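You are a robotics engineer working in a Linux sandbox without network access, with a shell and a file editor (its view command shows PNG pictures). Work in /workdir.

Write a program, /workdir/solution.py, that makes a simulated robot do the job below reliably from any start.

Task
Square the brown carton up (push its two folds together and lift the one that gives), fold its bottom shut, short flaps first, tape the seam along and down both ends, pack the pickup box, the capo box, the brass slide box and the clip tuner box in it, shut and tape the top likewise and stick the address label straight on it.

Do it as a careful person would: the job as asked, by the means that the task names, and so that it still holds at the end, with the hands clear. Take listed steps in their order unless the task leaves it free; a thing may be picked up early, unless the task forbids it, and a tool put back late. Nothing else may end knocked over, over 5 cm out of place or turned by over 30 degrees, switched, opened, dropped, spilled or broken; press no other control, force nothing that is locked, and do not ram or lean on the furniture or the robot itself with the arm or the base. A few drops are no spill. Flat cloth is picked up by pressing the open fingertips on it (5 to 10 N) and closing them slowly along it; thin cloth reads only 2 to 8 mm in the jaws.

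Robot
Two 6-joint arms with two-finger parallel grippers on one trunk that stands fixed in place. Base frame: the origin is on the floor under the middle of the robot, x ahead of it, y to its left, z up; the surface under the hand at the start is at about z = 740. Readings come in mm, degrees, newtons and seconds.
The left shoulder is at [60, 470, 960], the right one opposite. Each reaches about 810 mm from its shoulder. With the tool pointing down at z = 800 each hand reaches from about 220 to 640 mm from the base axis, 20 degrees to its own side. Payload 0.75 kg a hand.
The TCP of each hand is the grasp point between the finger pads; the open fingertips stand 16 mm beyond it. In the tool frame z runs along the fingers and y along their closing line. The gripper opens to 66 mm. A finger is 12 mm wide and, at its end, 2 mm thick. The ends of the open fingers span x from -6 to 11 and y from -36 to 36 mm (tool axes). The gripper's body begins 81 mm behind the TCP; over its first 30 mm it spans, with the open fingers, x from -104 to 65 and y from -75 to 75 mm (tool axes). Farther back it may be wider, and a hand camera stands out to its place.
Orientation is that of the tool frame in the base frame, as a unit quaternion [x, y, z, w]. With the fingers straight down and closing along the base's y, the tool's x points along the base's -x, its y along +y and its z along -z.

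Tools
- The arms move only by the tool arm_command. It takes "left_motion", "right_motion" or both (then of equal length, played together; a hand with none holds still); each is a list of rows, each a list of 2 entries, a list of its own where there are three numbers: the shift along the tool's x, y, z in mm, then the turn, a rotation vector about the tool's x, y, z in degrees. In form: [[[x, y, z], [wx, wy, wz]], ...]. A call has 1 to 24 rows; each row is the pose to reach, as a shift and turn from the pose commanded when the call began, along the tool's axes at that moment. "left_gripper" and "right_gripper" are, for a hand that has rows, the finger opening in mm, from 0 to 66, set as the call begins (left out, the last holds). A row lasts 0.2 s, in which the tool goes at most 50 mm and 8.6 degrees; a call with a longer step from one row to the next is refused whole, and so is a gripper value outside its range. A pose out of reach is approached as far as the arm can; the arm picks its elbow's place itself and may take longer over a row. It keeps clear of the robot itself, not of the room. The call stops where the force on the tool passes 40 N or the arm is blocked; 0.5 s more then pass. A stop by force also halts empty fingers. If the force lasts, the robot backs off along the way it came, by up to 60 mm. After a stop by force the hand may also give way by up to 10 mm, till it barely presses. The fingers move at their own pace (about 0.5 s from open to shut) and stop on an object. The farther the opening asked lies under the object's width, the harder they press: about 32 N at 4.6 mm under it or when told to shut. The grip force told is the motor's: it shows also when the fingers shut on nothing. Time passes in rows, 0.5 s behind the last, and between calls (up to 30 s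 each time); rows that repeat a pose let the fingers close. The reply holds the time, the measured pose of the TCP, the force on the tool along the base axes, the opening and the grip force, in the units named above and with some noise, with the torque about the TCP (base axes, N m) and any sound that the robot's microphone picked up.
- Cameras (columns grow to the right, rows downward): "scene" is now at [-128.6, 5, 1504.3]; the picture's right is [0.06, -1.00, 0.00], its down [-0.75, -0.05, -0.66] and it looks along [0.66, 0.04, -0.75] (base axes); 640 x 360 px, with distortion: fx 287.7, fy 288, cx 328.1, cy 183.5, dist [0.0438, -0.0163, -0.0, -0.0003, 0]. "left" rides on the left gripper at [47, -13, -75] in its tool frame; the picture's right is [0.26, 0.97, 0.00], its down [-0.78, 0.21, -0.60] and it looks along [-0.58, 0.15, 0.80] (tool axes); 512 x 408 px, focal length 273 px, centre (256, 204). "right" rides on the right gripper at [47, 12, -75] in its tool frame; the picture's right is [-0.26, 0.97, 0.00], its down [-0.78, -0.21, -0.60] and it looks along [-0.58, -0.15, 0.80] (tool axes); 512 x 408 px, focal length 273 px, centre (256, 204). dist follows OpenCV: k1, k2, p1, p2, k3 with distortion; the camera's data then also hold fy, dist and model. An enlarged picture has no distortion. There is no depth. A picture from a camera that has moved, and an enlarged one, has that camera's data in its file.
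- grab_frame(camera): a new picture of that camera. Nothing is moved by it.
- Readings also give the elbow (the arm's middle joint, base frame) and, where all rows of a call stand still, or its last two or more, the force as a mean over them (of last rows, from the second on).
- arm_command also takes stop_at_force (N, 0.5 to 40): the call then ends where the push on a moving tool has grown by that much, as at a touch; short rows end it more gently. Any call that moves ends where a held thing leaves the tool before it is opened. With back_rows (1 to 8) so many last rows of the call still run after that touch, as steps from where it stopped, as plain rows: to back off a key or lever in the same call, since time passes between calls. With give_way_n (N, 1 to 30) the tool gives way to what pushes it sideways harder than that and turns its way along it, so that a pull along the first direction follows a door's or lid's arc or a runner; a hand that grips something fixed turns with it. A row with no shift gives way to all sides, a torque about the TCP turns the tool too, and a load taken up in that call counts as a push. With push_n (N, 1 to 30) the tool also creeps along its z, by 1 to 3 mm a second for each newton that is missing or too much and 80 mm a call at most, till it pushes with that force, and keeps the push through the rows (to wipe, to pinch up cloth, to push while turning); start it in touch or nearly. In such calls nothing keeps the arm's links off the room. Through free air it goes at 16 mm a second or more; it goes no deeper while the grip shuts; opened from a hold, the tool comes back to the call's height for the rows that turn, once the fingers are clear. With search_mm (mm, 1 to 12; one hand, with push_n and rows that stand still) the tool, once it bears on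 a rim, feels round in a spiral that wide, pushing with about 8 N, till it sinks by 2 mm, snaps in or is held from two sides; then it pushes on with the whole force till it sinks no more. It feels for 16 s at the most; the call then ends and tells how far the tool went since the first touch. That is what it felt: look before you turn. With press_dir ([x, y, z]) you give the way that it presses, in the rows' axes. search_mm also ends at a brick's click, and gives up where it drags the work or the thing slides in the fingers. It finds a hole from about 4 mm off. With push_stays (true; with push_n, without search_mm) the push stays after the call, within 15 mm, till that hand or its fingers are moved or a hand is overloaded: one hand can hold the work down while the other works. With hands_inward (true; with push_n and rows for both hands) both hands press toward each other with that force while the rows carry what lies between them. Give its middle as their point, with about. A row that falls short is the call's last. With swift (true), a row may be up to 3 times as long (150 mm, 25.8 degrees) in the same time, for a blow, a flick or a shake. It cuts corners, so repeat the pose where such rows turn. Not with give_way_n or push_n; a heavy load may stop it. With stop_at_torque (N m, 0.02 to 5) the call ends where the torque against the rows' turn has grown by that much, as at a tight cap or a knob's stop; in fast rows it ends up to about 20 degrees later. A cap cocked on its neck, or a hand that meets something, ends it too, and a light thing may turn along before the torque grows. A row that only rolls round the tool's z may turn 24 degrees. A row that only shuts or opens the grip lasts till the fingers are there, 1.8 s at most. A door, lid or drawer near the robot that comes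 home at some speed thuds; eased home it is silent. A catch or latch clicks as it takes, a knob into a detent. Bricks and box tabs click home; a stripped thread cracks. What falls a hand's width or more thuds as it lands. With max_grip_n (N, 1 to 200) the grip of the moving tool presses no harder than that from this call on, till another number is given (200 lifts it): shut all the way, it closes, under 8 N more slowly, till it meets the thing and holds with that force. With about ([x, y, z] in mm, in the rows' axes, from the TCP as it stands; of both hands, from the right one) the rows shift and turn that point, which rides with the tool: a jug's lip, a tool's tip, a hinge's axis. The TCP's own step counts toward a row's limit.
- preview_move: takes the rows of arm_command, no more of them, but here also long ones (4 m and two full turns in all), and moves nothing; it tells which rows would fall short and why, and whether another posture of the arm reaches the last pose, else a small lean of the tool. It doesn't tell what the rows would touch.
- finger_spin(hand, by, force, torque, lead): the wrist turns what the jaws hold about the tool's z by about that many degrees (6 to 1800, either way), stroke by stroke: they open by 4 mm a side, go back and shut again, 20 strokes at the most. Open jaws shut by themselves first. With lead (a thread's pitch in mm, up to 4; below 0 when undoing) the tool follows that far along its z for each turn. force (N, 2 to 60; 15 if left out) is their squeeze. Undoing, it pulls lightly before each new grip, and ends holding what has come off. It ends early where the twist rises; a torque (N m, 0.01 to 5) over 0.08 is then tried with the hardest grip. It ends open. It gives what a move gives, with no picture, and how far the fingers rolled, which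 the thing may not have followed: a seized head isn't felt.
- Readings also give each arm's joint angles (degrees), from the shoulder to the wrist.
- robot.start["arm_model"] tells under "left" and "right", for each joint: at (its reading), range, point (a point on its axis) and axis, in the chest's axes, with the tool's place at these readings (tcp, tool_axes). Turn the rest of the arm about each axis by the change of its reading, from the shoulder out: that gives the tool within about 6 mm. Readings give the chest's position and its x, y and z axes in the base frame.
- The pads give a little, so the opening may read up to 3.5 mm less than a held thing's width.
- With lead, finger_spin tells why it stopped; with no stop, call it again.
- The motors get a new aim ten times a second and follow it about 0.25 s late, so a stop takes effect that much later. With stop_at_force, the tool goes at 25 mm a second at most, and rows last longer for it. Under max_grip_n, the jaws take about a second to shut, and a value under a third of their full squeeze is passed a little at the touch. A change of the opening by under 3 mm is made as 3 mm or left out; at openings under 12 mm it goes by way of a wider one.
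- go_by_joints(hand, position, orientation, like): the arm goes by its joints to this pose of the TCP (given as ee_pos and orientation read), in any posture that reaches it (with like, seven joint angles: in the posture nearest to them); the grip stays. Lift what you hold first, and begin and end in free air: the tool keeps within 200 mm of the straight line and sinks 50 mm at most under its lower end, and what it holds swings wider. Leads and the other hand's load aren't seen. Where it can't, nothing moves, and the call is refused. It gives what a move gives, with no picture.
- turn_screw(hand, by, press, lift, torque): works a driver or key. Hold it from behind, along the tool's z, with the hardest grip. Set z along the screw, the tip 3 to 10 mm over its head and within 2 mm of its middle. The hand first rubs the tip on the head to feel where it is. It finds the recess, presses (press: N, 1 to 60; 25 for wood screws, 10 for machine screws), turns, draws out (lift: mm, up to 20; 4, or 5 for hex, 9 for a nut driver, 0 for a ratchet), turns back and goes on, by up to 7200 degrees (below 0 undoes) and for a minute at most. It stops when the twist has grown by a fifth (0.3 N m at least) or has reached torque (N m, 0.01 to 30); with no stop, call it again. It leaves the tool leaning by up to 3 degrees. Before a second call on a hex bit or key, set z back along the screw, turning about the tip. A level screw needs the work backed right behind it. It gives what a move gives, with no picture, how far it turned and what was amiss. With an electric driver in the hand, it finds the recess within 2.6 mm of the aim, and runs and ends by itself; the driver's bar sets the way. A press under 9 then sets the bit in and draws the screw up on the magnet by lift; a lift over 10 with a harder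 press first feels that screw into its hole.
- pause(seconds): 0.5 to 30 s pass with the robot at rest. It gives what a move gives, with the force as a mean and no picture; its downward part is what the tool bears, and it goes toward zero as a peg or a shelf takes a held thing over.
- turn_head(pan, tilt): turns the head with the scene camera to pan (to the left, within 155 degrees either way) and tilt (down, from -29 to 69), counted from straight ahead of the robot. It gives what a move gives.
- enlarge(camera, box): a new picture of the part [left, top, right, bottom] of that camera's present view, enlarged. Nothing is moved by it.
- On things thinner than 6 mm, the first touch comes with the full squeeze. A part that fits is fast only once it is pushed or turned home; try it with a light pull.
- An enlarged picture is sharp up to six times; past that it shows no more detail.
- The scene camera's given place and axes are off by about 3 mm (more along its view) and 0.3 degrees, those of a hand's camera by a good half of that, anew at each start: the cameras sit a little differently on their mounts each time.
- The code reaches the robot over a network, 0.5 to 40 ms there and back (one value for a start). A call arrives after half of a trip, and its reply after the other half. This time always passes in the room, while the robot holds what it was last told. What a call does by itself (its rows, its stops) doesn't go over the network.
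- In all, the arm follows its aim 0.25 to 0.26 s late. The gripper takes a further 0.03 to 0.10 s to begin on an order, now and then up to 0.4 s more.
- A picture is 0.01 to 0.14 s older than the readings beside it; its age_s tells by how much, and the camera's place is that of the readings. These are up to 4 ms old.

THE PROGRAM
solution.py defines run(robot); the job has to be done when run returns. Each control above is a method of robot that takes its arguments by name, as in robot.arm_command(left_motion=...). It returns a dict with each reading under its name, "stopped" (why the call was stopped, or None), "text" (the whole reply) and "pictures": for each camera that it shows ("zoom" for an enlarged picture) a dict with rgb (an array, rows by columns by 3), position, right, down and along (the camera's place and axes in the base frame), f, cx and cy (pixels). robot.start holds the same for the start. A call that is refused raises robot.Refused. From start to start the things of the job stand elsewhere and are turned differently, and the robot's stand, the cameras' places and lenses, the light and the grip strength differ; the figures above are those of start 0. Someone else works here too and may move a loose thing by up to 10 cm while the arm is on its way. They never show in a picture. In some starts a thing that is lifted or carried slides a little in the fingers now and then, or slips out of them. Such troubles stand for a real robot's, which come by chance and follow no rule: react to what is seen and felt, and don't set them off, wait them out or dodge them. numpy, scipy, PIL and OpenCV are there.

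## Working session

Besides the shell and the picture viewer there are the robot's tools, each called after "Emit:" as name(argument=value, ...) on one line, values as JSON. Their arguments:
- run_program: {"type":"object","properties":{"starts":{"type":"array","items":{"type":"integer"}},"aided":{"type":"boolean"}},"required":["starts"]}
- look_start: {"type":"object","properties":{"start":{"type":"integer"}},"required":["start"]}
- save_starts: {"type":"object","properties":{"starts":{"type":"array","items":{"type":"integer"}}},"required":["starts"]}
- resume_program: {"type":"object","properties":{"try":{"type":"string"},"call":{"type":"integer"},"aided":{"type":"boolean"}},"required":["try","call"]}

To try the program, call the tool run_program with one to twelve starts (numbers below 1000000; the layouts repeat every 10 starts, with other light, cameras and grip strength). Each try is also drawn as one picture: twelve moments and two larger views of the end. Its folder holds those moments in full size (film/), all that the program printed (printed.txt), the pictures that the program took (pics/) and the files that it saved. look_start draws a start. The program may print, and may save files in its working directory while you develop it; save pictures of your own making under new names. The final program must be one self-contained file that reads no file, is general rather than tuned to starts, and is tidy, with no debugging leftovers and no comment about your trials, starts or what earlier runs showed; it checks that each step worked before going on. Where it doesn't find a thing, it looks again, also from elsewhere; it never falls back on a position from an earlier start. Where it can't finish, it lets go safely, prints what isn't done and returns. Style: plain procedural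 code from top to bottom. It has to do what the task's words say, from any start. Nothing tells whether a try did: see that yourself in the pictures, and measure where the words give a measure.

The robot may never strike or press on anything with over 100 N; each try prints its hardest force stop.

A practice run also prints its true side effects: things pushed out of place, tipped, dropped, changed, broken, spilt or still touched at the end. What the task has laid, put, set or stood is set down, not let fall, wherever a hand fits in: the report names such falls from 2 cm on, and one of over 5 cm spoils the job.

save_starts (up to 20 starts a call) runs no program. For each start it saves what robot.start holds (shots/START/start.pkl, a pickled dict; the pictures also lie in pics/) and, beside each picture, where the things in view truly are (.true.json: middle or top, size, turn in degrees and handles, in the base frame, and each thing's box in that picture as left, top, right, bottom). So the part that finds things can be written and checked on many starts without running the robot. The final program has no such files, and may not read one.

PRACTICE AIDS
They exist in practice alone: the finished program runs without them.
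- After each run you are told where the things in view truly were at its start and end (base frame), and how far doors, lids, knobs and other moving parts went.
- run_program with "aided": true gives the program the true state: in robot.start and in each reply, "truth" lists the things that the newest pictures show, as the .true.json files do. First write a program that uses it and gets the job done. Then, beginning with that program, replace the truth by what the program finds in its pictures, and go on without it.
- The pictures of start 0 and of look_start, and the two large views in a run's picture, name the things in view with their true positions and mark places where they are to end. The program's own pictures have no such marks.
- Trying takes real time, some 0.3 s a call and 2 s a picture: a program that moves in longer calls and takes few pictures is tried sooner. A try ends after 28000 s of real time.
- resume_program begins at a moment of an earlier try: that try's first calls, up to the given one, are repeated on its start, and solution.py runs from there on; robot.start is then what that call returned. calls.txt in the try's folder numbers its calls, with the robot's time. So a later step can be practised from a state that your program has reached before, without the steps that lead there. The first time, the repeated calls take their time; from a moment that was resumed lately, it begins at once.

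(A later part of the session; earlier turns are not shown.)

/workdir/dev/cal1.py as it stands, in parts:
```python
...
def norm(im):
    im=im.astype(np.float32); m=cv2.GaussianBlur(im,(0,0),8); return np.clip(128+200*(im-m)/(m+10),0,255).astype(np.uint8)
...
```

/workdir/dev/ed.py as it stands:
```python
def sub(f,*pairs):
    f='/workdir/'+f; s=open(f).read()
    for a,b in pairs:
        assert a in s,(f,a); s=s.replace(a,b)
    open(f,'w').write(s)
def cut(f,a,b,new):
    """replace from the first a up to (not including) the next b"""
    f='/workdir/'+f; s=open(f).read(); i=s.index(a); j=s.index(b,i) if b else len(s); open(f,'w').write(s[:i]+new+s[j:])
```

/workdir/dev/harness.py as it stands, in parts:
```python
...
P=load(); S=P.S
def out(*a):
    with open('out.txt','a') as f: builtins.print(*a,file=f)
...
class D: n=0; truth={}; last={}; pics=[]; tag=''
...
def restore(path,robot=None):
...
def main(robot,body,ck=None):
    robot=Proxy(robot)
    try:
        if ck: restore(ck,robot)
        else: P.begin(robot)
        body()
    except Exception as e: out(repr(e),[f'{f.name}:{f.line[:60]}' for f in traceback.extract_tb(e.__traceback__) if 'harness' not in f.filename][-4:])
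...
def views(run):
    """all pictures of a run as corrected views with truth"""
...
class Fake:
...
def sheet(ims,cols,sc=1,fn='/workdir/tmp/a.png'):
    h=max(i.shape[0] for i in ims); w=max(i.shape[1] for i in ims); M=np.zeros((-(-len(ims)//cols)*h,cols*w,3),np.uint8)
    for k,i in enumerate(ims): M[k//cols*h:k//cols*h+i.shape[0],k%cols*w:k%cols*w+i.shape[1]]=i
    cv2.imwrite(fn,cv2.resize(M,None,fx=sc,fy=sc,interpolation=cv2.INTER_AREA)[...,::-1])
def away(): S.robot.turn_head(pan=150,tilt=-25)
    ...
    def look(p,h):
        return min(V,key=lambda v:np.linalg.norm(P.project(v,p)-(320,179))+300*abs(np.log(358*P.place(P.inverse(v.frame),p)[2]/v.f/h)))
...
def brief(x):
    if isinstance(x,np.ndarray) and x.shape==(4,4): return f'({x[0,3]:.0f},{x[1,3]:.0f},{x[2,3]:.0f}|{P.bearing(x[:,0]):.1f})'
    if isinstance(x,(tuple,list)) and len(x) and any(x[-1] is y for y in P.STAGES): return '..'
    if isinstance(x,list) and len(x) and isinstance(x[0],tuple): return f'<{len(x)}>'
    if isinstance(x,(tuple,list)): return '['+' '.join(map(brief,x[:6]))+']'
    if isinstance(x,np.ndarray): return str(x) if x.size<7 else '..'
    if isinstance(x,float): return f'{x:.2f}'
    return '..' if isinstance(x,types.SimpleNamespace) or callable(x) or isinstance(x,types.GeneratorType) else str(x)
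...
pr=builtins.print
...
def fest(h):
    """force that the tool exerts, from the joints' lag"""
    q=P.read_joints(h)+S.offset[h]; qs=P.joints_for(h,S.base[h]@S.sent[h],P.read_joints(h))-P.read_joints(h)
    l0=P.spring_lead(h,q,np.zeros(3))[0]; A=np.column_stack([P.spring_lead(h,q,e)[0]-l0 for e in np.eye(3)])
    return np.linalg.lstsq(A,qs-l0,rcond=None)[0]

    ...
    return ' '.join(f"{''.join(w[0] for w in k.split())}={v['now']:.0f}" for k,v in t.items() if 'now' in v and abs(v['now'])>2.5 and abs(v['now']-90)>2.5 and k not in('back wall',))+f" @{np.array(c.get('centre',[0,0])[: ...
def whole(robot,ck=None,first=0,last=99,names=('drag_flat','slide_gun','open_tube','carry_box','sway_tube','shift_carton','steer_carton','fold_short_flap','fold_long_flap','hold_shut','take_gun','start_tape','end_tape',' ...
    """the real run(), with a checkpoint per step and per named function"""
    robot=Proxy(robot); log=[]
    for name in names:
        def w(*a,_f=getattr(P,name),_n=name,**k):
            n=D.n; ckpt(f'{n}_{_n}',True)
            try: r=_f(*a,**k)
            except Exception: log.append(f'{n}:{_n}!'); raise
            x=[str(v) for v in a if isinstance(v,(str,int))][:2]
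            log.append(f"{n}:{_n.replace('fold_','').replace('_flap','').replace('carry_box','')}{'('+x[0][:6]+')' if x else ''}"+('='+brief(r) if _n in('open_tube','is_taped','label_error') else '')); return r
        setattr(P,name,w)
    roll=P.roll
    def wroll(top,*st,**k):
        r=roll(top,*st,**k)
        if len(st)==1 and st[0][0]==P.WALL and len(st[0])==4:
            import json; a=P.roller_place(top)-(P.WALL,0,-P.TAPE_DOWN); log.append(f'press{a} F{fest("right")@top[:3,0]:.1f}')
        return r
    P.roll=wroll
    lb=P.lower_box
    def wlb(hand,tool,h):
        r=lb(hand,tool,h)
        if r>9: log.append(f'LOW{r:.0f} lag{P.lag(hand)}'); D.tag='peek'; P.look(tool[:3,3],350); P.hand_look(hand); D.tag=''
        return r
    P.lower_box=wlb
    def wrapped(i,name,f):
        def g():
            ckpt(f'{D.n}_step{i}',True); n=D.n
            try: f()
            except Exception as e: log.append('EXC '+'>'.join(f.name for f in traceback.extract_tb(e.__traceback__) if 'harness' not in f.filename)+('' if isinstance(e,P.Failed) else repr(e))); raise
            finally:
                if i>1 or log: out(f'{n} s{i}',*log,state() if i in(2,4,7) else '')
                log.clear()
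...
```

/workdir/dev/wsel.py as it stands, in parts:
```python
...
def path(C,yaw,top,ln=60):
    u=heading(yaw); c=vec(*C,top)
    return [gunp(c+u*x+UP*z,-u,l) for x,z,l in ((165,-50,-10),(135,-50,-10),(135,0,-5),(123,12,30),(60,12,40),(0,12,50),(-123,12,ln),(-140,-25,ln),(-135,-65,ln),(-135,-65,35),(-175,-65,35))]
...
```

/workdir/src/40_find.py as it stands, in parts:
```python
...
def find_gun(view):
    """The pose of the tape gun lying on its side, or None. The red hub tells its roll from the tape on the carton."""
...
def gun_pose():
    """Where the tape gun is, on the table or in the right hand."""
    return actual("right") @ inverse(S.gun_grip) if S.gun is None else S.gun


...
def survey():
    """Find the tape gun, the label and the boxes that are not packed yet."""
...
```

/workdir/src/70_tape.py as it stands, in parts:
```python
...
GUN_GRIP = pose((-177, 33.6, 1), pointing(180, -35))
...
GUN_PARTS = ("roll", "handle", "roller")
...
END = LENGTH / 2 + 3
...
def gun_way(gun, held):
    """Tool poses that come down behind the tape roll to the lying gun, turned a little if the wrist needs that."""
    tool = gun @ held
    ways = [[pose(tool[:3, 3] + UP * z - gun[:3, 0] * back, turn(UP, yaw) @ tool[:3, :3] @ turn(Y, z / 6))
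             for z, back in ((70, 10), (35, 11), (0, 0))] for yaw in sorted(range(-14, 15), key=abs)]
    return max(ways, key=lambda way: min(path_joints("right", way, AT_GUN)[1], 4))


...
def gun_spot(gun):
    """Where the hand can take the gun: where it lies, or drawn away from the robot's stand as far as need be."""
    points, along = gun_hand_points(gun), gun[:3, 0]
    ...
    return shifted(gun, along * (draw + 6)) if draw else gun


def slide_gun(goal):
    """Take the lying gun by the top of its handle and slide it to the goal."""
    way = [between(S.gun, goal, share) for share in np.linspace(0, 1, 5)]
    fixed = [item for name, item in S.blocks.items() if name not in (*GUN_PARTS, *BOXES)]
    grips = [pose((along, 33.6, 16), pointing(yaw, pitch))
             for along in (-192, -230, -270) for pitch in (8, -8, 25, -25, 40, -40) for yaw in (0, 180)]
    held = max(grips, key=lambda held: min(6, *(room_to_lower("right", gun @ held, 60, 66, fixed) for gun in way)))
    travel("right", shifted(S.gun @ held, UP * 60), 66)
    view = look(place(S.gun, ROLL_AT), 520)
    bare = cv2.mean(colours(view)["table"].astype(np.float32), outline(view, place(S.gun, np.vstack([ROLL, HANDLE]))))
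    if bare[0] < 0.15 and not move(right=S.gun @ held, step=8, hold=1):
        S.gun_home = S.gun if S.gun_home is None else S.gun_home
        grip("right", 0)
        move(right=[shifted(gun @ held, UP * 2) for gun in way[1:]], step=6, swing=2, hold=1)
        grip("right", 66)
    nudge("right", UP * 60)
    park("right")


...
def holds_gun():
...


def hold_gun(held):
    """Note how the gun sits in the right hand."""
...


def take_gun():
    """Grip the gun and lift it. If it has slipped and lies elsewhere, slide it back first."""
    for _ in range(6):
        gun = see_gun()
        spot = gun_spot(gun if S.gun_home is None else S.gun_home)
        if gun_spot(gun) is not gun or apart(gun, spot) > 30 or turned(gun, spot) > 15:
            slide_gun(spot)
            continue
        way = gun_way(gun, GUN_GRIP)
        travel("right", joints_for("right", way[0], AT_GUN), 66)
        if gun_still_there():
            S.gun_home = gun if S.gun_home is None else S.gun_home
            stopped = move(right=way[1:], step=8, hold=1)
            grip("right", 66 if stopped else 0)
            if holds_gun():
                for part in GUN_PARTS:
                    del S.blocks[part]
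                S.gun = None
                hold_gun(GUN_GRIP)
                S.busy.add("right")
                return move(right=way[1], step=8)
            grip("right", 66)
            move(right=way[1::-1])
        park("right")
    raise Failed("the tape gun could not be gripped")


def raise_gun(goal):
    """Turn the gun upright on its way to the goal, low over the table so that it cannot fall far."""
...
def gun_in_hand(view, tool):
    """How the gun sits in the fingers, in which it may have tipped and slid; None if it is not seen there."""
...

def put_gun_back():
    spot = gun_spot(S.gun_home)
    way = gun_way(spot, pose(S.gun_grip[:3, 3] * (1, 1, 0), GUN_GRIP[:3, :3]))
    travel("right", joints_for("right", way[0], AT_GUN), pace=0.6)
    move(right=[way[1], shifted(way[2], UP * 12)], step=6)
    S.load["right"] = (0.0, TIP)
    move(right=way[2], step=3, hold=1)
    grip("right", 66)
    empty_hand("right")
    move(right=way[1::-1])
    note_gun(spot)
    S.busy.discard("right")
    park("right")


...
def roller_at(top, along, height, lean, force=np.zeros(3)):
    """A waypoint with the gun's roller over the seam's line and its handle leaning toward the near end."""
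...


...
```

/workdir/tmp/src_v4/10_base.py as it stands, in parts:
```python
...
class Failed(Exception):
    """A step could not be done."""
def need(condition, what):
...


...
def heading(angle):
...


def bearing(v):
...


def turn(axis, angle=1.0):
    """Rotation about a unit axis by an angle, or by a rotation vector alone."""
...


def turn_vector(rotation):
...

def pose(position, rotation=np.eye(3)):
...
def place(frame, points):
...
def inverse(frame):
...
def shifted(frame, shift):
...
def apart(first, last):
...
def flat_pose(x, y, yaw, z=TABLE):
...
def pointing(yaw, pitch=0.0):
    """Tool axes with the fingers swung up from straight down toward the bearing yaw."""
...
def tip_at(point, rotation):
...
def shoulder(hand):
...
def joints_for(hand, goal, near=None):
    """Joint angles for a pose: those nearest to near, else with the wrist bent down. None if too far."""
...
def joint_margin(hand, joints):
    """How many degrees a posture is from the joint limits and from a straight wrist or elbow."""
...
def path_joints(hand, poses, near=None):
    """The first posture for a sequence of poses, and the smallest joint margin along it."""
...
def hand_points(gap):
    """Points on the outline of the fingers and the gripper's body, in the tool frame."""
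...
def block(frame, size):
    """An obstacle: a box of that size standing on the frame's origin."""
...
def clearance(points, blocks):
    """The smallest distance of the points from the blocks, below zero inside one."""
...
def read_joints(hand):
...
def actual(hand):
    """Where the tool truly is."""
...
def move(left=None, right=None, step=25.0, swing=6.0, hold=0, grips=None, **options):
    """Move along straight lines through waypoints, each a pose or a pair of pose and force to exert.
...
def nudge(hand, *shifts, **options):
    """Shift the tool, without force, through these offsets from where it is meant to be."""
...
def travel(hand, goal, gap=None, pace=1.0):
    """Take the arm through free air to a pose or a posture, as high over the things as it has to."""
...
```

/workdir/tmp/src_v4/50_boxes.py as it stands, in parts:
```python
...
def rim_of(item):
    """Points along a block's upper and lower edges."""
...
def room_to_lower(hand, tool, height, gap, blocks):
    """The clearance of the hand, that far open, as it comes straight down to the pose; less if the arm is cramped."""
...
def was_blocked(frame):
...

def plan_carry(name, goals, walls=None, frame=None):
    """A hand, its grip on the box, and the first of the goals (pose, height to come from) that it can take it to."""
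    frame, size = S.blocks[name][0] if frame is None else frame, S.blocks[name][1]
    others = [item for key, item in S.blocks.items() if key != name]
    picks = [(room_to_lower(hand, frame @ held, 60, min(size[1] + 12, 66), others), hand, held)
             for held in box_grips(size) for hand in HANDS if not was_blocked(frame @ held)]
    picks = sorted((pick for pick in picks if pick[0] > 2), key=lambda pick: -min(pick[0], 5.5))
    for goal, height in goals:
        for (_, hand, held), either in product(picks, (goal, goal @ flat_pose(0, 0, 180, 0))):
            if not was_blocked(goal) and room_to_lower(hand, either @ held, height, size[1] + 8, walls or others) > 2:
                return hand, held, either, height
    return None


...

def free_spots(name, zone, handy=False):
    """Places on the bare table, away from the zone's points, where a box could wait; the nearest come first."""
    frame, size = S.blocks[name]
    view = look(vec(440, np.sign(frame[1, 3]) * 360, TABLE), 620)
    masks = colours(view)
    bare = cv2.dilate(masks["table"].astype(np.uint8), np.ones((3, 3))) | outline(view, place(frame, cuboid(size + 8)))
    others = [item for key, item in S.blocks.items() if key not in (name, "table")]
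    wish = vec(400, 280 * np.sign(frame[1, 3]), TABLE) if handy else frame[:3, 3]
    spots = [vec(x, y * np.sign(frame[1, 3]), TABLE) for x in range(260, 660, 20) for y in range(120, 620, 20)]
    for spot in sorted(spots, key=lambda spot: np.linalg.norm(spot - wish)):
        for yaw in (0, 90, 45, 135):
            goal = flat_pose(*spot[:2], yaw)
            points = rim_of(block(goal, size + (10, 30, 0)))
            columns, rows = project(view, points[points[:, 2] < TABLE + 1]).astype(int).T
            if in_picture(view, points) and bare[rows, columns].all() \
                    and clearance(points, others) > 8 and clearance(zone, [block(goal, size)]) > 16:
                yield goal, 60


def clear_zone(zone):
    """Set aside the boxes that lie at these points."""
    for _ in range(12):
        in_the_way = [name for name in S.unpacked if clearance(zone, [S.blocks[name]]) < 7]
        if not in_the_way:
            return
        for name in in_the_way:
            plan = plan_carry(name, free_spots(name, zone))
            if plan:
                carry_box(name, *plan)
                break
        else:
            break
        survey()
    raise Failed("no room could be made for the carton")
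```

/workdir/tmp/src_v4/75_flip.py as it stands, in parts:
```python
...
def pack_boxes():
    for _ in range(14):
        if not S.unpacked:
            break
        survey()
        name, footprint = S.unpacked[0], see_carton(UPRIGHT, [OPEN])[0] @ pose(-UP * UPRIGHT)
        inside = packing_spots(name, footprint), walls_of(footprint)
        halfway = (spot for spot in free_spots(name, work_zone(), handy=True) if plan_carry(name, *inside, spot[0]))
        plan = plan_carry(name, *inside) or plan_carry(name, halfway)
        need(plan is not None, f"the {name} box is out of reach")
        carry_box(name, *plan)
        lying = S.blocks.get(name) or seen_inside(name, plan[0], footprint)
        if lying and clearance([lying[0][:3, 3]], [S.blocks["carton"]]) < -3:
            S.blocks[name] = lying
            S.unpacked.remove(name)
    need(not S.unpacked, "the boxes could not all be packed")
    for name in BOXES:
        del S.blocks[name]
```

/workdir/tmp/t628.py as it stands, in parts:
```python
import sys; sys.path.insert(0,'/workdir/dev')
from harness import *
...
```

View /workdir/tmp/a.png

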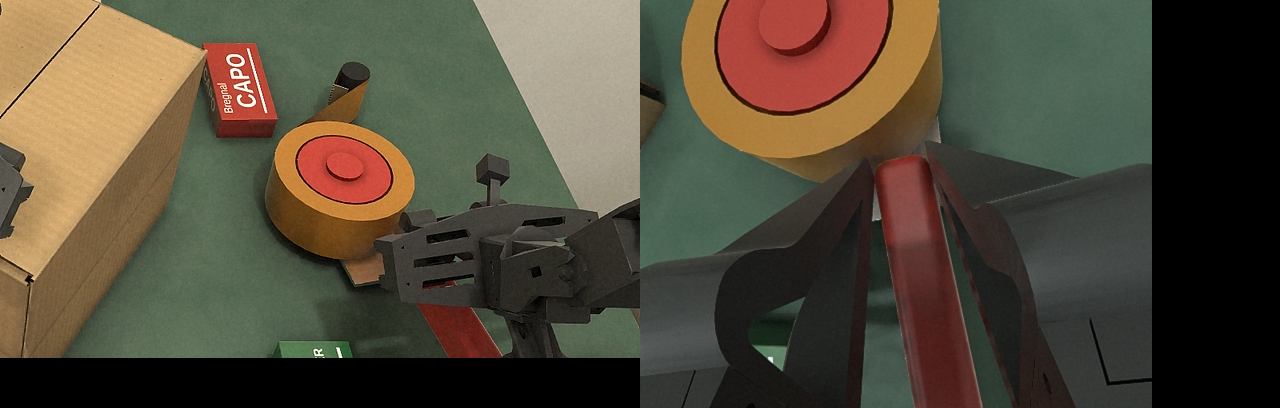

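```bash
cd /workdir && cat > tmp/e.py <<'E'
import sys; sys.path.insert(0,'/workdir/dev')
from ed import *
cut('src/50_boxes.py','def plan_carry(','    for goal, height in goals:','''def blocks_but(*names):
    return [item for name, item in S.blocks.items() if name not in names]


def ways_to_grip(name, frame):
    """Each hand and grip that could take a box that lay in this pose, after the room that they have; the best first."""
    size = S.blocks[name][1]
    picks = [(room_to_lower(hand, frame @ held, 60, min(size[1] + 12, 66), blocks_but(name)), hand, held)
             for held in box_grips(size) for hand in HANDS if not was_blocked(frame @ held)]
    return sorted((pick for pick in picks if pick[0] > 2), key=lambda pick: -min(pick[0], 5.5))


def plan_carry(name, goals, walls=None, frame=None):
    """A hand, its grip on the box, and the first of the goals (pose, height to come from) that it can take it to."""
    size, others = S.blocks[name][1], blocks_but(name)
    picks = ways_to_grip(name, S.blocks[name][0] if frame is None else frame)
''')
sub('src/50_boxes.py',('''    others = [item for key, item in S.blocks.items() if key not in (name, "table")]
''','''    others = blocks_but(name, "table")
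'''),
('''def free_spots(''','''def plan_slide(name):
    """A hand, its pose on top of a box that cannot be gripped, and a shift after which the box could be."""
    frame, size = S.blocks[name]
    inward = bearing(vec(400, 200 * np.sign(frame[1, 3]), TABLE) - frame[:3, 3])
    room = min(clearance(rim_of(S.blocks[name]), blocks_but(name, "table")), 8)
    for far, aside in product((60, 90, 40), (0, 25, -25, 50, -50, 80, -80)):
        shifts = [heading(inward + aside) * far * share for share in (0, 0.33, 0.67, 1)]
        swept = np.vstack([rim_of(S.blocks[name]) + shift for shift in shifts])
        if clearance(swept, blocks_but(name, "table")) < room - 1 or not ways_to_grip(name, shifted(frame, shifts[2])):
            continue
        for share, pitch, yaw, hand in product((0, 0.3, -0.3), (15, 35, 50, 62), (0, 30, -30), HANDS):
            outward = pointing(bearing(frame[:3, 3] - shoulder(hand)) + yaw, pitch)
            tool = tip_at(place(frame, size * (share, 0, 1)), outward) @ pose(-X * 8)
            if all(room_to_lower(hand, shifted(tool, shift), 40, 14, blocks_but(name)) > 2 for shift in shifts):
                return hand, tool, shifts[-1]
    return None


def slide_box(name):
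    """Press on a box and slide it to where it can be gripped. False if there is no way to do that."""
    plan = plan_slide(name)
    if plan is None:
        return False
    hand, tool, shift = plan
    travel(hand, shifted(tool, UP * 40), 14)
    if not move(**{hand: [shifted(tool, UP * 8), (tool, -UP * 4)]}, step=8, hold=1):
        move(**{hand: (shifted(tool, shift), -UP * 4)}, step=6, hold=1)
    nudge(hand, UP * 5, UP * 40, step=10)
    return True


def free_spots('''),
('''        else:
            break
        survey()
    raise Failed("no room could be made for the carton")''','''        else:
            if not any(map(slide_box, in_the_way)):
                break
        survey()
    raise Failed("no room could be made for the carton")'''))
sub('src/75_flip.py',('''        need(plan is not None, f"the {name} box is out of reach")
''','''        if plan is None:
            need(slide_box(name), f"the {name} box is out of reach")
            continue
'''))
sub('src/70_tape.py',
('''    fixed = [item for name, item in S.blocks.items() if name not in (*GUN_PARTS, *BOXES)]
''','''    fixed = blocks_but(*GUN_PARTS, *BOXES)
'''),
('''def put_gun_back():
    spot = gun_spot(S.gun_home)
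    way = gun_way(spot, pose(S.gun_grip[:3, 3] * (1, 1, 0), GUN_GRIP[:3, :3]))
''','''def check_gun_grip():
    """Look how the gun sits in the fingers. If it has slid far, it has to be put down and gripped anew."""
    held = gun_in_hand(look(place(gun_pose(), (-130, 0, 0)), 400), actual("right"))
    need(holds_gun() and held is not None, "the tape gun slipped out of the fingers")
    hold_gun(held)
    need(apart(held, GUN_GRIP) < 13, "the tape gun slid in the fingers")


def put_gun_back():
    spot, (along, aside, height) = gun_spot(S.gun_home), S.gun_grip[:3, 3]
    way = gun_way(spot, pose((along, aside, max(height - 6, 0)), GUN_GRIP[:3, :3]))
'''),
('''    take_gun()
    raise_gun(roller_at(top, END + 55, 40, 5)[0])
    held = gun_in_hand(look(place(top, (END + 40, 0, 170)), 400), actual("right"))
    need(holds_gun() and held is not None, "the tape gun slipped out of the fingers")
    hold_gun(held)
''','''    take_gun()
    check_gun_grip()
    raise_gun(roller_at(top, END + 55, 40, 5)[0])
    check_gun_grip()
'''))
E
python3 tmp/e.py; cat src/*.py | awk 'length>120'; grep -n "S.blocks.items()" src/*.py; cat > tmp/t612.py <<'E'
import sys; sys.path.insert(0,'/workdir/dev')
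from harness import *
restore('140_start612/ck_164_step2.pkl')
pr(brief(S.blocks['brass slide'][0]))
t=time.time(); r=P.plan_slide('brass slide'); pr(time.time()-t); pr(r[0],r[1],r[2])
# the early grip check on the slid gun
restore('140_start628/ck_292_take_gun.pkl')
V=views('141_start628'); g=P.find_gun([v for v in views('140_start628') if v.n==302][0])
tool=g@P.GUN_GRIP@P.pose(0,P.turn(P.vec(.1,6.3,-.3))); tool[:3,3]=P.place(g,(-186.9,33.4,35.6))
h=P.gun_in_hand(V[0],tool); pr(h[:3,3]-P.GUN_GRIP[:3,3],P.turn_vector((P.inverse(P.GUN_GRIP)@h)[:3,:3]))
E
python3 tmp/t612.py
```

```text
src/50_boxes.py:37:    return [item for name, item in S.blocks.items() if name not in names]
(754,166,740|0.3)
0.17954182624816895Traceback (most recent call last):
  File "/workdir/tmp/t612.py", line 5, in <module>
    t=time.time(); r=P.plan_slide('brass slide'); pr(time.time()-t); pr(r[0],r[1],r[2])
                                                                        ~^^^
TypeError: 'NoneType' object is not subscriptable
```

```bash
cd /workdir && cat > tmp/t612b.py <<'E'
import sys; sys.path.insert(0,'/workdir/dev')
from harness import *
from prog import *
restore('140_start612/ck_164_step2.pkl')
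name='brass slide'; frame,size=S.blocks[name]
for k,b in S.blocks.items(): pr(k,brief(b[0]),b[1],round(clearance(rim_of(S.blocks[name]),[b])))
pr(S.base['left'][:3,3],S.offset['left'])
for pitch in (35,50,56,62):
    tool=tip_at(place(frame,size*(-0.3,0,1)),pointing(bearing(frame[:3,3]-shoulder('left')),pitch))@pose(-X*8)
    q=joints_for('left',tool); pr(pitch,q,joint_margin('left',q),{k:round(clearance(place(tool,hand_points(14)),[b])) for k,b in S.blocks.items()})
for far in (20,40,60,80): pr(far,len(ways_to_grip(name,shifted(frame,heading(175)*far))))
E
python3 tmp/t612b.py
```

```text
table (600,0,540|0.0) [1200. 2400.  200.] 0
stand (0,0,633|0.0) [ 360. 1400.  200.] 538
leaflet (708,-122,700|-16.8) [160. 480. 315.] 21
roll (566,-484,740|-3.0) [104. 104.  54.] 592
handle (439,-503,740|-3.0) [130.  22.  46.] 678
roller (644,-533,740|-3.0) [80. 60. 56.] 654
feeder (584,343,740|24.2) [124. 118.  75.] 142
label (524,316,740|24.2) [34. 80. 78.] 192
capo (451,-359,740|9.9) [95. 50. 26.] 525
brass slide (754,166,740|0.3) [72. 34. 34.] 0
carton (403,-11,740|-100.8) [413.8 271.   14.6] 143
pickup (339,361,740|44.7) [95. 54. 36.] 378
clip tuner (341,-300,740|-2.2) [68. 52. 30.] 545
[ 1.6  2.  -2.1] [-0.7  0.  -0.3  2.2  0.9 -1.4]
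35 None -99.0 {'table': 33, 'stand': 425, 'leaflet': 31, 'roll': 550, 'handle': 631, 'roller': 614, 'feeder': 65, 'label': 106, 'capo': 477, 'brass slide': -1, 'carton': 87, 'pickup': 296, 'clip tuner': 483}
50 [24.7 66.  45.  -2.2 19.   2.8] 3.993808513170066 {'table': 33, 'stand': 383, 'leaflet': 33, 'roll': 556, 'handle': 634, 'roller': 621, 'feeder': 40, 'label': 85, 'capo': 476, 'brass slide': -1, 'carton': 62, 'pickup': 249, 'clip tuner': 477}
56 [24.8 64.2 52.5 -6.4  7.4  7. ] 1.521113714385896 {'table': 33, 'stand': 369, 'leaflet': 33, 'roll': 558, 'handle': 634, 'roller': 623, 'feeder': 33, 'label': 63, 'capo': 476, 'brass slide': -1, 'carton': 55, 'pickup': 229, 'clip tuner': 476}
62 [  24.8   63.7   57.6 -164.3    3.4  164.9] -2.53756917493401 {'table': 30, 'stand': 359, 'leaflet': 34, 'roll': 560, 'handle': 635, 'roller': 626, 'feeder': 29, 'label': 41, 'capo': 476, 'brass slide': -1, 'carton': 50, 'pickup': 212, 'clip tuner': 474}
20 0
40 1
60 4
80 10
```

```bash
cd /workdir && cat > tmp/t612b.py <<'E'
import sys; sys.path.insert(0,'/workdir/dev')
from harness import *
from prog import *
restore('140_start612/ck_164_step2.pkl')
S.base['left']=np.eye(4); S.offset['left']=np.zeros(6)
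for z in (766,776):
  pr('z',z)
  for yaw in (0,10,15,20,30):
    row=[]
    for pitch in (30,40,45,50,55,60,65,70,75):
        best=0
        for R in range(800,550,-4):
            p=shoulder('left')*(1,1,0)+heading(-23)*R+UP*z
            tool=tip_at(p,pointing(-23+yaw,pitch))@pose(-X*8)
            if all(room_to_lower('left',shifted(tool,-heading(-23)*s),30,14,[S.blocks['table']])>2 for s in (0,20,40,60)): best=R; break
        row.append(best)
    pr(yaw,row)
pr(np.linalg.norm((vec(754,166,0)-shoulder('left'))[:2]))
E
python3 tmp/t612b.py
```

```text
z 766
0 [688, 716, 724, 0, 0, 0, 0, 0, 0]
10 [688, 712, 720, 728, 736, 736, 736, 732, 0]
15 [684, 708, 720, 724, 732, 732, 732, 728, 0]
20 [680, 704, 712, 720, 724, 728, 724, 720, 0]
30 [672, 692, 700, 704, 708, 708, 704, 700, 0]
z 776
0 [692, 716, 728, 0, 0, 0, 0, 0, 0]
10 [688, 716, 724, 732, 740, 744, 744, 740, 732]
15 [688, 712, 724, 728, 736, 736, 736, 732, 728]
20 [684, 708, 716, 724, 728, 732, 732, 728, 720]
30 [676, 696, 704, 708, 712, 716, 712, 708, 700]
757.6621938568666
```

```bash
cd /workdir && cat > tmp/e.py <<'E'
import sys; sys.path.insert(0,'/workdir/dev')
from ed import *
cut('src/50_boxes.py','def plan_slide(','def slide_box(','''def plan_slide(name):
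    """A hand, its pose on top of a box that cannot be gripped, and a shift after which the box could be."""
    (frame, size), rim = S.blocks[name], rim_of(S.blocks[name])
    inward = bearing(vec(400, 200 * np.sign(frame[1, 3]), TABLE) - frame[:3, 3])
    room = min(clearance(rim, blocks_but(name, "table")), 8) - 1
    for far, aside in product((70, 100, 40), (0, 25, -25, 50, -50, 80, -80)):
        shifts = np.linspace(0, heading(inward + aside) * far, 5)
        swept = np.vstack([rim + shift for shift in shifts])
        if clearance(swept, blocks_but(name, "table")) < room or not ways_to_grip(name, shifted(frame, shifts[3])):
            continue
        for along, pitch, yaw, hand in product((0, 12, -12, 22, -22), (15, 35, 48, 60), (0, 12, -12, 30, -30), HANDS):
            outward = pointing(bearing(frame[:3, 3] - shoulder(hand)) + yaw, pitch)
            tool = tip_at(place(frame, (along, 0, size[2])), outward) @ pose(-X * 8)
            way = [shifted(tool, shift) for shift in (UP * 30, *shifts, shifts[-1] + UP * 30)]
            points = np.vstack([place(stop, hand_points(14)) for stop in way])
            if path_joints(hand, way)[1] > 1 and clearance(points, blocks_but(name)) > 4:
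                return hand, tool, shifts[-1]
    return None


''')
sub('src/50_boxes.py',('travel(hand, shifted(tool, UP * 40), 14)','travel(hand, shifted(tool, UP * 30), 14)'),('nudge(hand, UP * 5, UP * 40, step=10)','nudge(hand, UP * 5, UP * 30, step=10)'))
E
python3 tmp/e.py; cat src/*.py | awk 'length>120'; python3 tmp/t612.py; cat > tmp/cover.py <<'E'
import sys; sys.path.insert(0,'/workdir/dev')
from harness import *
from prog import *
from multiprocessing import Pool
def one(k):
    rng=np.random.default_rng(k); d=f'140_start61{k}'
    c=sorted(glob.glob(f'runs/{d}/ck_*_carry_box.pkl'),key=lambda c:int(c.split('ck_')[1].split('_')[0]))[0]
    restore(c[5:]); S.blocked=[]; res=[]
    for name in BOXES:
        home=S.blocks[name]
        for i in range(25):
            f=shifted(home[0],heading(rng.uniform(0,360))*rng.uniform(40,100))@flat_pose(0,0,rng.uniform(-20,20),0)
            S.blocks[name]=block(f,home[1])
            if clearance(rim_of(S.blocks[name]),blocks_but(name,'table'))<5 or f[0,3]<S.table_edge+30: continue
            r='grip' if ways_to_grip(name,f) else 'slide' if plan_slide(name) else 'none'
            res.append((k,name,r,brief(f)))
        S.blocks[name]=home
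    return res
if __name__=='__main__':
    with Pool(2) as p: R=sum(p.map(one,range(10)),[])
    import collections; pr(collections.Counter(r[2] for r in R))
    for r in R:
        if r[2]!='grip': pr(*r)
E
time python3 tmp/cover.py
```

```text
(754,166,740|0.3)
0.041199684143066406
left [[ -0.5   0.2   0.8 732. ]
 [  0.1   1.   -0.2 167.5]
 [ -0.9   0.   -0.5 788.9]
 [  0.    0.    0.    1. ]] [-69.7   6.8   0. ]
[ 0.1 -1.1 21.6] [ 0.3 10.7  0.6]
Counter({'grip': 348, 'slide': 3, 'none': 1})
1 capo slide (462,-291,740|-8.8)
2 brass slide slide (649,90,740|17.4)
4 brass slide none (400,381,740|169.4)
7 capo slide (458,-246,740|19.1)
real	0m9.676s
user	0m16.841s
sys	0m0.056s
```

```bash
cd /workdir && python3 - <<'E'
import sys; sys.path.insert(0,'/workdir/dev')
from ed import *
sub('dev/harness.py',("names=('drag_flat',","names=('slide_box','drag_flat',"),
("    lb=P.lower_box\n","""    hg=P.hold_gun
    def whg(h):
        if h is not P.GUN_GRIP: log.append('g'+str(np.round(h[:3,3]-P.GUN_GRIP[:3,3])[::2].astype(int)).replace(' ',','))
        return hg(h)
    P.hold_gun=whg
    lb=P.lower_box
"""),("+('='+brief(r) if _n in('open_tube','is_taped','label_error') else '')); return r","+('='+brief(r) if _n in('open_tube','is_taped','label_error','slide_box') else '')); return r"))
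E
cat > solution.py <<'E'
import sys; sys.path.insert(0,'/workdir/dev')
from harness import *
def run(robot): whole(robot,'140_start612/ck_164_step2.pkl',2,2)
E
```

```text
(no output)
```

Emit:
resume_program(try="140_start612", call=164, aided=true)

```text
start 612: the program ran to its end; ended at 1202 s after 527 calls; force stops 0; side effects: none; picture: runs/142_start612/film.png
truly, at the start (base frame, mm): brown carton middle [420.0, 72.0, 742.0], turned -101.0 degrees; pickup box middle [352.0, 341.0, 758.0], turned -57.0 degrees; brown carton inside top [377.0, 80.0, 828.0], turned -101.0 degrees; capo box middle [453.0, -356.0, 753.0], turned -169.0 degrees; brass slide box middle [680.0, 151.0, 757.0], turned -177.0 degrees; clip tuner box middle [350.0, -269.0, 755.0], turned -77.0 degrees; address label middle [565.0, 333.0, 815.0], turned -66.0 degrees; brown carton back wall middle [389.0, -95.0, 752.0], turned to 178.0 degrees (shut 90.0, open 0.0); brown carton back bottom flap middle [297.0, -78.0, 752.0], turned to 0.0 degrees (shut 90.0, open 0.0); label feeder middle [589.0, 344.0, 777.0], turned -66.0 degrees; brown carton back top flap middle [482.0, -113.0, 752.0], turned to 0.0 degrees (shut 90.0, open 0.0); brown carton front bottom flap middle [328.0, 89.0, 742.0], turned to 0.0 degrees (shut 90.0, open 0.0); brown carton left bottom flap middle [338.0, 123.0, 749.0], turned to 0.0 degrees (shut 90.0, open 0.0); brown carton left wall middle [427.0, 106.0, 749.0], turned to 2.0 degrees (shut 90.0, open 0.0); brown carton front top flap middle [513.0, 54.0, 742.0], turned to 0.0 degrees (shut 90.0, open 0.0); brown carton left top flap middle [515.0, 90.0, 749.0], turned to 0.0 degrees (shut 90.0, open 0.0)
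truly, at the end (base frame, mm): brown carton middle [420.0, 72.0, 742.0], turned -101.0 degrees; pickup box middle [341.0, 360.0, 758.0], turned -135.0 degrees; brown carton inside top [377.0, 80.0, 828.0], turned -101.0 degrees; capo box middle [453.0, -356.0, 753.0], turned -169.0 degrees; brass slide box middle [753.0, 166.0, 757.0], turned 178.0 degrees; clip tuner box middle [343.0, -300.0, 755.0], turned 179.0 degrees; address label middle [565.0, 333.0, 815.0], turned -66.0 degrees; red tape gun middle [532.0, -490.0, 769.0], turned -3.0 degrees
truly, parts that move: brown carton back wall turns from 90 (shut) to 0 (open) degrees: 178 at the start, 178 to 178 on the way, 178 at the end; brown carton back bottom flap turns from 90 (shut) to 0 (open) degrees: 0 at the start, 0 to 0 on the way, 0 at the end; brown carton back top flap turns from 90 (shut) to 0 (open) degrees: 0 at the start, 0 to 0 on the way, 0 at the end; brown carton front bottom flap turns from 90 (shut) to 0 (open) degrees: 0 at the start, 0 to 0 on the way, 0 at the end; brown carton left bottom flap turns from 90 (shut) to 0 (open) degrees: 0 at the start, 0 to 0 on the way, 0 at the end; brown carton left wall turns from 90 (shut) to 0 (open) degrees: 2 at the start, 2 to 2 on the way, 2 at the end; brown carton front top flap turns from 90 (shut) to 0 (open) degrees: 0 at the start, 0 to 0 on the way, 0 at the end; brown carton left top flap turns from 90 (shut) to 0 (open) degrees: 0 at the start, 0 to 0 on the way, 0 at the end
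```

```bash
cd /workdir && cat runs/142_*/out.txt; cat > solution.py <<'E'
import sys; sys.path.insert(0,'/workdir/dev')
from harness import *
def run(robot): whole(robot,'140_start628/ck_239_step4.pkl',4,4)
E
```

```text
164 s2 172:slide_box(brass )=True 183:slide_box(brass )=True 194:slide_box(brass )=True 205:slide_box(brass )=True 216:slide_box(brass )=True 227:slide_box(brass )=True 238:slide_box(brass )=True 249:slide_box(brass )=True 260:slide_box(brass )=True 271:slide_box(brass )=True 282:slide_box(brass )=True 293:slide_box(brass )=True EXC square_carton>clear_zone  @[420  72] -101.0
Trouble in the step 'square the carton up': no room could be made for the carton.
307 s2 315:slide_box(brass )=True 324:slide_box(brass )=True 335:slide_box(brass )=True 346:slide_box(brass )=True 357:slide_box(brass )=True 368:slide_box(brass )=True 379:slide_box(brass )=True 390:slide_box(brass )=True 399:slide_box(brass )=True 410:slide_box(brass )=True 419:slide_box(brass )=True 430:slide_box(brass )=True EXC square_carton>clear_zone  @[420  72] -101.0
Trouble in the step 'square the carton up': no room could be made for the carton.
444 s2 452:slide_box(brass )=True 461:slide_box(brass )=True 472:slide_box(brass )=True 481:slide_box(brass )=True 490:slide_box(brass )=True 499:slide_box(brass )=True 508:slide_box(brass )=True 517:slide_box(brass )=True 526:slide_box(brass )=True 535:slide_box(brass )=True 546:slide_box(brass )=True 555:slide_box(brass )=True EXC square_carton>clear_zone  @[420  72] -101.0
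Trouble in the step 'square the carton up': no room could be made for the carton.
567 s2 575:slide_box(brass )=True 584:slide_box(brass )=True 593:slide_box(brass )=True 604:slide_box(brass )=True 613:slide_box(brass )=True 622:slide_box(brass )=True 633:slide_box(brass )=True 642:slide_box(brass )=True 651:slide_box(brass )=True 660:slide_box(brass )=True 669:slide_box(brass )=True 678:slide_box(brass )=True EXC square_carton>clear_zone  @[420  72] -101.0
Trouble in the step 'square the carton up': no room could be made for the carton.
Not done: square the carton up.
```

Emit:
resume_program(try="140_start628", call=239, aided=true)

```text
start 628: the program ran to its end; ended at 836 s after 162 calls; force stops 0; side effects: none; picture: runs/143_start628/film.png
truly, at the start (base frame, mm): brown carton middle [340.0, 135.0, 742.0], turned -90.0 degrees; pickup box middle [365.0, 320.0, 758.0], turned -2.0 degrees; brown carton inside top [295.0, 135.0, 828.0], turned -90.0 degrees; capo box middle [365.0, -218.0, 753.0], turned 2.0 degrees; brass slide box middle [241.0, 356.0, 757.0], turned -155.0 degrees; clip tuner box middle [240.0, -225.0, 755.0], turned 4.0 degrees; address label middle [375.0, 440.0, 815.0], turned -90.0 degrees; label feeder middle [401.0, 440.0, 777.0], turned -90.0 degrees; brown carton back bottom flap middle [246.0, -35.0, 752.0], turned to 0.0 degrees (shut 90.0, open 0.0); brown carton back wall middle [340.0, -35.0, 752.0], turned to 178.0 degrees (shut 90.0, open 0.0); brown carton back top flap middle [434.0, -35.0, 752.0], turned to 0.0 degrees (shut 90.0, open 0.0); brown carton front bottom flap middle [246.0, 135.0, 742.0], turned to 0.0 degrees (shut 90.0, open 0.0); brown carton left bottom flap middle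 [250.0, 170.0, 749.0], turned to 0.0 degrees (shut 90.0, open 0.0); brown carton left wall middle [340.0, 170.0, 749.0], turned to 2.0 degrees (shut 90.0, open 0.0); brown carton front top flap middle [434.0, 135.0, 742.0], turned to 0.0 degrees (shut 90.0, open 0.0); brown carton left top flap middle [430.0, 170.0, 749.0], turned to 0.0 degrees (shut 90.0, open 0.0)
truly, at the end (base frame, mm): brown carton middle [341.0, -127.0, 876.0], turned -36.0 degrees; pickup box middle [417.0, 327.0, 758.0], turned 90.0 degrees; brown carton inside top [392.0, -57.0, 921.0], turned -36.0 degrees; capo box middle [559.0, -280.0, 753.0], turned 0.0 degrees; brass slide box middle [287.0, 426.0, 757.0], turned -153.0 degrees; clip tuner box middle [258.0, -282.0, 755.0], turned 0.0 degrees; address label middle [375.0, 440.0, 815.0], turned -90.0 degrees; label feeder middle [401.0, 440.0, 777.0], turned -90.0 degrees; red tape gun middle [361.0, -353.0, 769.0], turned 10.0 degrees
truly, parts that move: brown carton back bottom flap turns from 90 (shut) to 0 (open) degrees: 0 at the start, -1.5 to 90.3 on the way, 90.3 at the end; brown carton back wall turns from 90 (shut) to 0 (open) degrees: 178 at the start, 45 to 178 on the way, 90.2 at the end; brown carton back top flap turns from 90 (shut) to 0 (open) degrees: 0 at the start, -2 to 5.2 on the way, 1.7 at the end; brown carton front bottom flap turns from 90 (shut) to 0 (open) degrees: 0 at the start, 0 to 90.3 on the way, 90.2 at the end; brown carton left bottom flap turns from 90 (shut) to 0 (open) degrees: 0 at the start, 0 to 120.3 on the way, 90 at the end; brown carton left wall turns from 90 (shut) to 0 (open) degrees: 2 at the start, 2 to 135 on the way, 89.8 at the end; brown carton front top flap turns from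 90 (shut) to 0 (open) degrees: 0 at the start, -3.1 to 3.2 on the way, 0.2 at the end; brown carton left top flap turns from 90 (shut) to 0 (open) degrees: 0 at the start, 0 to 0 on the way, 0 at the end
```

```bash
cd /workdir && cat runs/143_*/out.txt; python3 - <<'E'
import sys; sys.path.insert(0,'/workdir/dev')
from harness import *
last=None
for v in views('142_start612'):
    t=(v.truth or {}).get('brass slide box')
    if t and t['centre']!=last: pr(v.n,v.kind,t['centre'],t['yaw'],t['tilt']); last=t['centre']
E
```

```text
239 s4 239:is_taped=False 246:short(0) 254:short(2) 262:long(3) 275:long(1) 285:hold_shut 293:slide_gun 292:take_gun g[,0,21] EXC <lambda>>seal>tape_seam>check_gun_grip>need  @[ 342 -129] -36.0
Trouble in the step 'shut and tape its bottom': the tape gun slid in the fingers.
322 s4 322:is_taped=False 329:hold_shut 336:take_gun g[-1,,1] g[-2,,1] press[-17.5   5.1   6.6] F-6.8 352:start_tape 360:end_tape 380:is_taped=True 391:slide_gun  @[ 341 -127] -36.0
Done: the carton is packed, taped and labelled.
167 zoom [756.0, 166.0, 757.0] -179.0 0
203 zoom [755.0, 166.0, 757.0] -179.0 0
258 zoom [754.0, 166.0, 757.0] 180.0 0
459 zoom [753.0, 166.0, 757.0] 179.0 0
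```

```bash
cd /workdir && grep -n "def on_flat" -A10 src/60_square.py | cut -d- -f2-; cat > solution.py <<'E'
import sys; sys.path.insert(0,'/workdir/dev')
from harness import *
from prog import *
def run(robot): main(robot,body,'142_start612/ck_172_slide_box.pkl')
def see(tag):
    look(vec(730,166,770),200); t=D.last.get('brass slide box',{}); out(tag,'tip',place(actual('left'),(8,0,16)),'lag',lag('left'),'F',fest('left'),'q',read_joints('left'),t.get('centre'),t.get('tilt'))
def body():
    hand,tool,shift=plan_slide('brass slide'); out(place(tool,(8,0,16)),shift)
    travel(hand,shifted(tool,UP*30),14); see('above')
    move(left=[shifted(tool,UP*8),(tool,-UP*4)],step=8,hold=1); see('press')
    move(left=(shifted(tool,shift*.2),-UP*4),step=6,hold=1); see('drag')
    move(left=(shifted(tool,shift*.4),-UP*4),step=6,hold=1); see('drag')
    away()
E
```

```text
73:def on_flat(fold, angle, height=0.0, force=0.0):
    """Both hands' open fingertips on the nearly flat carton, well apart."""
    slope, yaw = vec(cos(angle), 0, sin(angle)), bearing(fold[:, 0]) + 90
    return {hand: (tip_at(place(fold, spot + UP * (6 + height)), pointing(yaw - SIDE[hand] * 25, 5)), -UP * force)
            for hand, spot in zip(HANDS, (slope * 60, slope * WIDTH + X * 140))}


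def drag_flat(seen, angle, goal):
    """Press on the flat carton, on its near side if it lies far off, and slide it to the goal."""
    nearer = pose(-Y * np.clip(place(seen, X * 310)[0] - 470, 0, 100))
    fold, goal = seen @ nearer, goal @ nearer
```

Emit:
resume_program(try="142_start612", call=172, aided=true)

```text
start 612: the program ran to its end; ended at 259 s after 10 calls; force stops 0; side effects: none; picture: runs/144_start612/film.png
truly, at the start (base frame, mm): brown carton middle [420.0, 72.0, 742.0], turned -101.0 degrees; pickup box middle [352.0, 341.0, 758.0], turned -57.0 degrees; brown carton inside top [377.0, 80.0, 828.0], turned -101.0 degrees; capo box middle [453.0, -356.0, 753.0], turned -169.0 degrees; brass slide box middle [680.0, 151.0, 757.0], turned -177.0 degrees; clip tuner box middle [350.0, -269.0, 755.0], turned -77.0 degrees; address label middle [565.0, 333.0, 815.0], turned -66.0 degrees; brown carton back wall middle [389.0, -95.0, 752.0], turned to 178.0 degrees (shut 90.0, open 0.0); brown carton back bottom flap middle [297.0, -78.0, 752.0], turned to 0.0 degrees (shut 90.0, open 0.0); label feeder middle [589.0, 344.0, 777.0], turned -66.0 degrees; brown carton back top flap middle [482.0, -113.0, 752.0], turned to 0.0 degrees (shut 90.0, open 0.0); brown carton front bottom flap middle [328.0, 89.0, 742.0], turned to 0.0 degrees (shut 90.0, open 0.0); brown carton left bottom flap middle [338.0, 123.0, 749.0], turned to 0.0 degrees (shut 90.0, open 0.0); brown carton left wall middle [427.0, 106.0, 749.0], turned to 2.0 degrees (shut 90.0, open 0.0); brown carton front top flap middle [513.0, 54.0, 742.0], turned to 0.0 degrees (shut 90.0, open 0.0); brown carton left top flap middle [515.0, 90.0, 749.0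], turned to 0.0 degrees (shut 90.0, open 0.0)
truly, at the end (base frame, mm): brown carton middle [420.0, 72.0, 742.0], turned -101.0 degrees; pickup box middle [341.0, 360.0, 758.0], turned -135.0 degrees; capo box middle [453.0, -356.0, 753.0], turned -169.0 degrees; brass slide box middle [756.0, 166.0, 757.0], turned -179.0 degrees; clip tuner box middle [343.0, -300.0, 755.0], turned 179.0 degrees; address label middle [565.0, 333.0, 815.0], turned -66.0 degrees; label feeder middle [589.0, 344.0, 777.0], turned -66.0 degrees; brown carton left wall middle [427.0, 106.0, 749.0], turned to 2.0 degrees (shut 90.0, open 0.0); carton leaflet middle [734.0, -151.0, 873.0], turned -107.0 degrees; brown carton back top flap middle [482.0, -113.0, 752.0], turned to 0.0 degrees (shut 90.0, open 0.0); brown carton left bottom flap middle [338.0, 123.0, 749.0], turned to 0.0 degrees (shut 90.0, open 0.0); brown carton front bottom flap middle [328.0, 89.0, 742.0], turned to 0.0 degrees (shut 90.0, open 0.0); brown carton right top flap middle [471.0, -147.0, 745.0], turned to -0.0 degrees (shut 90.0, open 0.0); brown carton back wall middle [389.0, -95.0, 752.0], turned to 178.0 degrees (shut 90.0, open 0.0); red tape gun middle [532.0, -490.0, 769.0], turned -3.0 degrees; brown carton right wall middle [383.0, -130.0, 745.0], turned to 2.0 degrees (shut 90.0, open 0.0)
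truly, parts that move: brown carton back wall turns from 90 (shut) to 0 (open) degrees: 178 at the start, 178 to 178 on the way, 178 at the end; brown carton back bottom flap turns from 90 (shut) to 0 (open) degrees: 0 at the start, 0 to 0 on the way, 0 at the end; brown carton back top flap turns from 90 (shut) to 0 (open) degrees: 0 at the start, 0 to 0 on the way, 0 at the end; brown carton front bottom flap turns from 90 (shut) to 0 (open) degrees: 0 at the start, 0 to 0 on the way, 0 at the end; brown carton left bottom flap turns from 90 (shut) to 0 (open) degrees: 0 at the start, 0 to 0 on the way, 0 at the end; brown carton left wall turns from 90 (shut) to 0 (open) degrees: 2 at the start, 2 to 2 on the way, 2 at the end; brown carton front top flap turns from 90 (shut) to 0 (open) degrees: 0 at the start, 0 to 0 on the way, 0 at the end; brown carton left top flap turns from 90 (shut) to 0 (open) degrees: 0 at the start, 0 to 0 on the way, 0 at the end
```

```bash
cd /workdir && cat runs/144_*/out.txt; python3 - <<'E'
import sys; sys.path.insert(0,'/workdir/dev')
from harness import *
sheet([v.rgb[:,100:500] for v in views('144_start612')],4,1)
E
```

```text
[740.6 167.4 774. ] [-69.7   6.5   0. ]
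above tip [739.  163.8 803.8] lag [-1.5 -3.5 -0.2] F [22.5 -9.9 -8.6] q [ 29.1  63.2  51.1 -65.5  15.2  72.6] [756.0, 166.0, 757.0] 0
press tip [739.4 162.6 775.2] lag [-1.2 -4.7  1.2] F [ 9.7 -4.2 -9.8] q [ 29.1  66.9  49.5 -73.9  13.9  80.9] [756.0, 166.0, 757.0] 0
drag tip [727.  167.6 775.3] lag [ 0.4 -1.1  1.3] F [-11.3   4.6   2.4] q [ 29.4  63.7  56.2 -86.4  13.7  94.2] [756.0, 166.0, 757.0] 0
drag tip [710.4 170.9 765.7] lag [-2.1  0.9 -8.2] F [-21.6   9.2   9.3] q [ 29.9  61.5  62.6 -99.1  14.1 107.7] [756.0, 166.0, 757.0] 0
```

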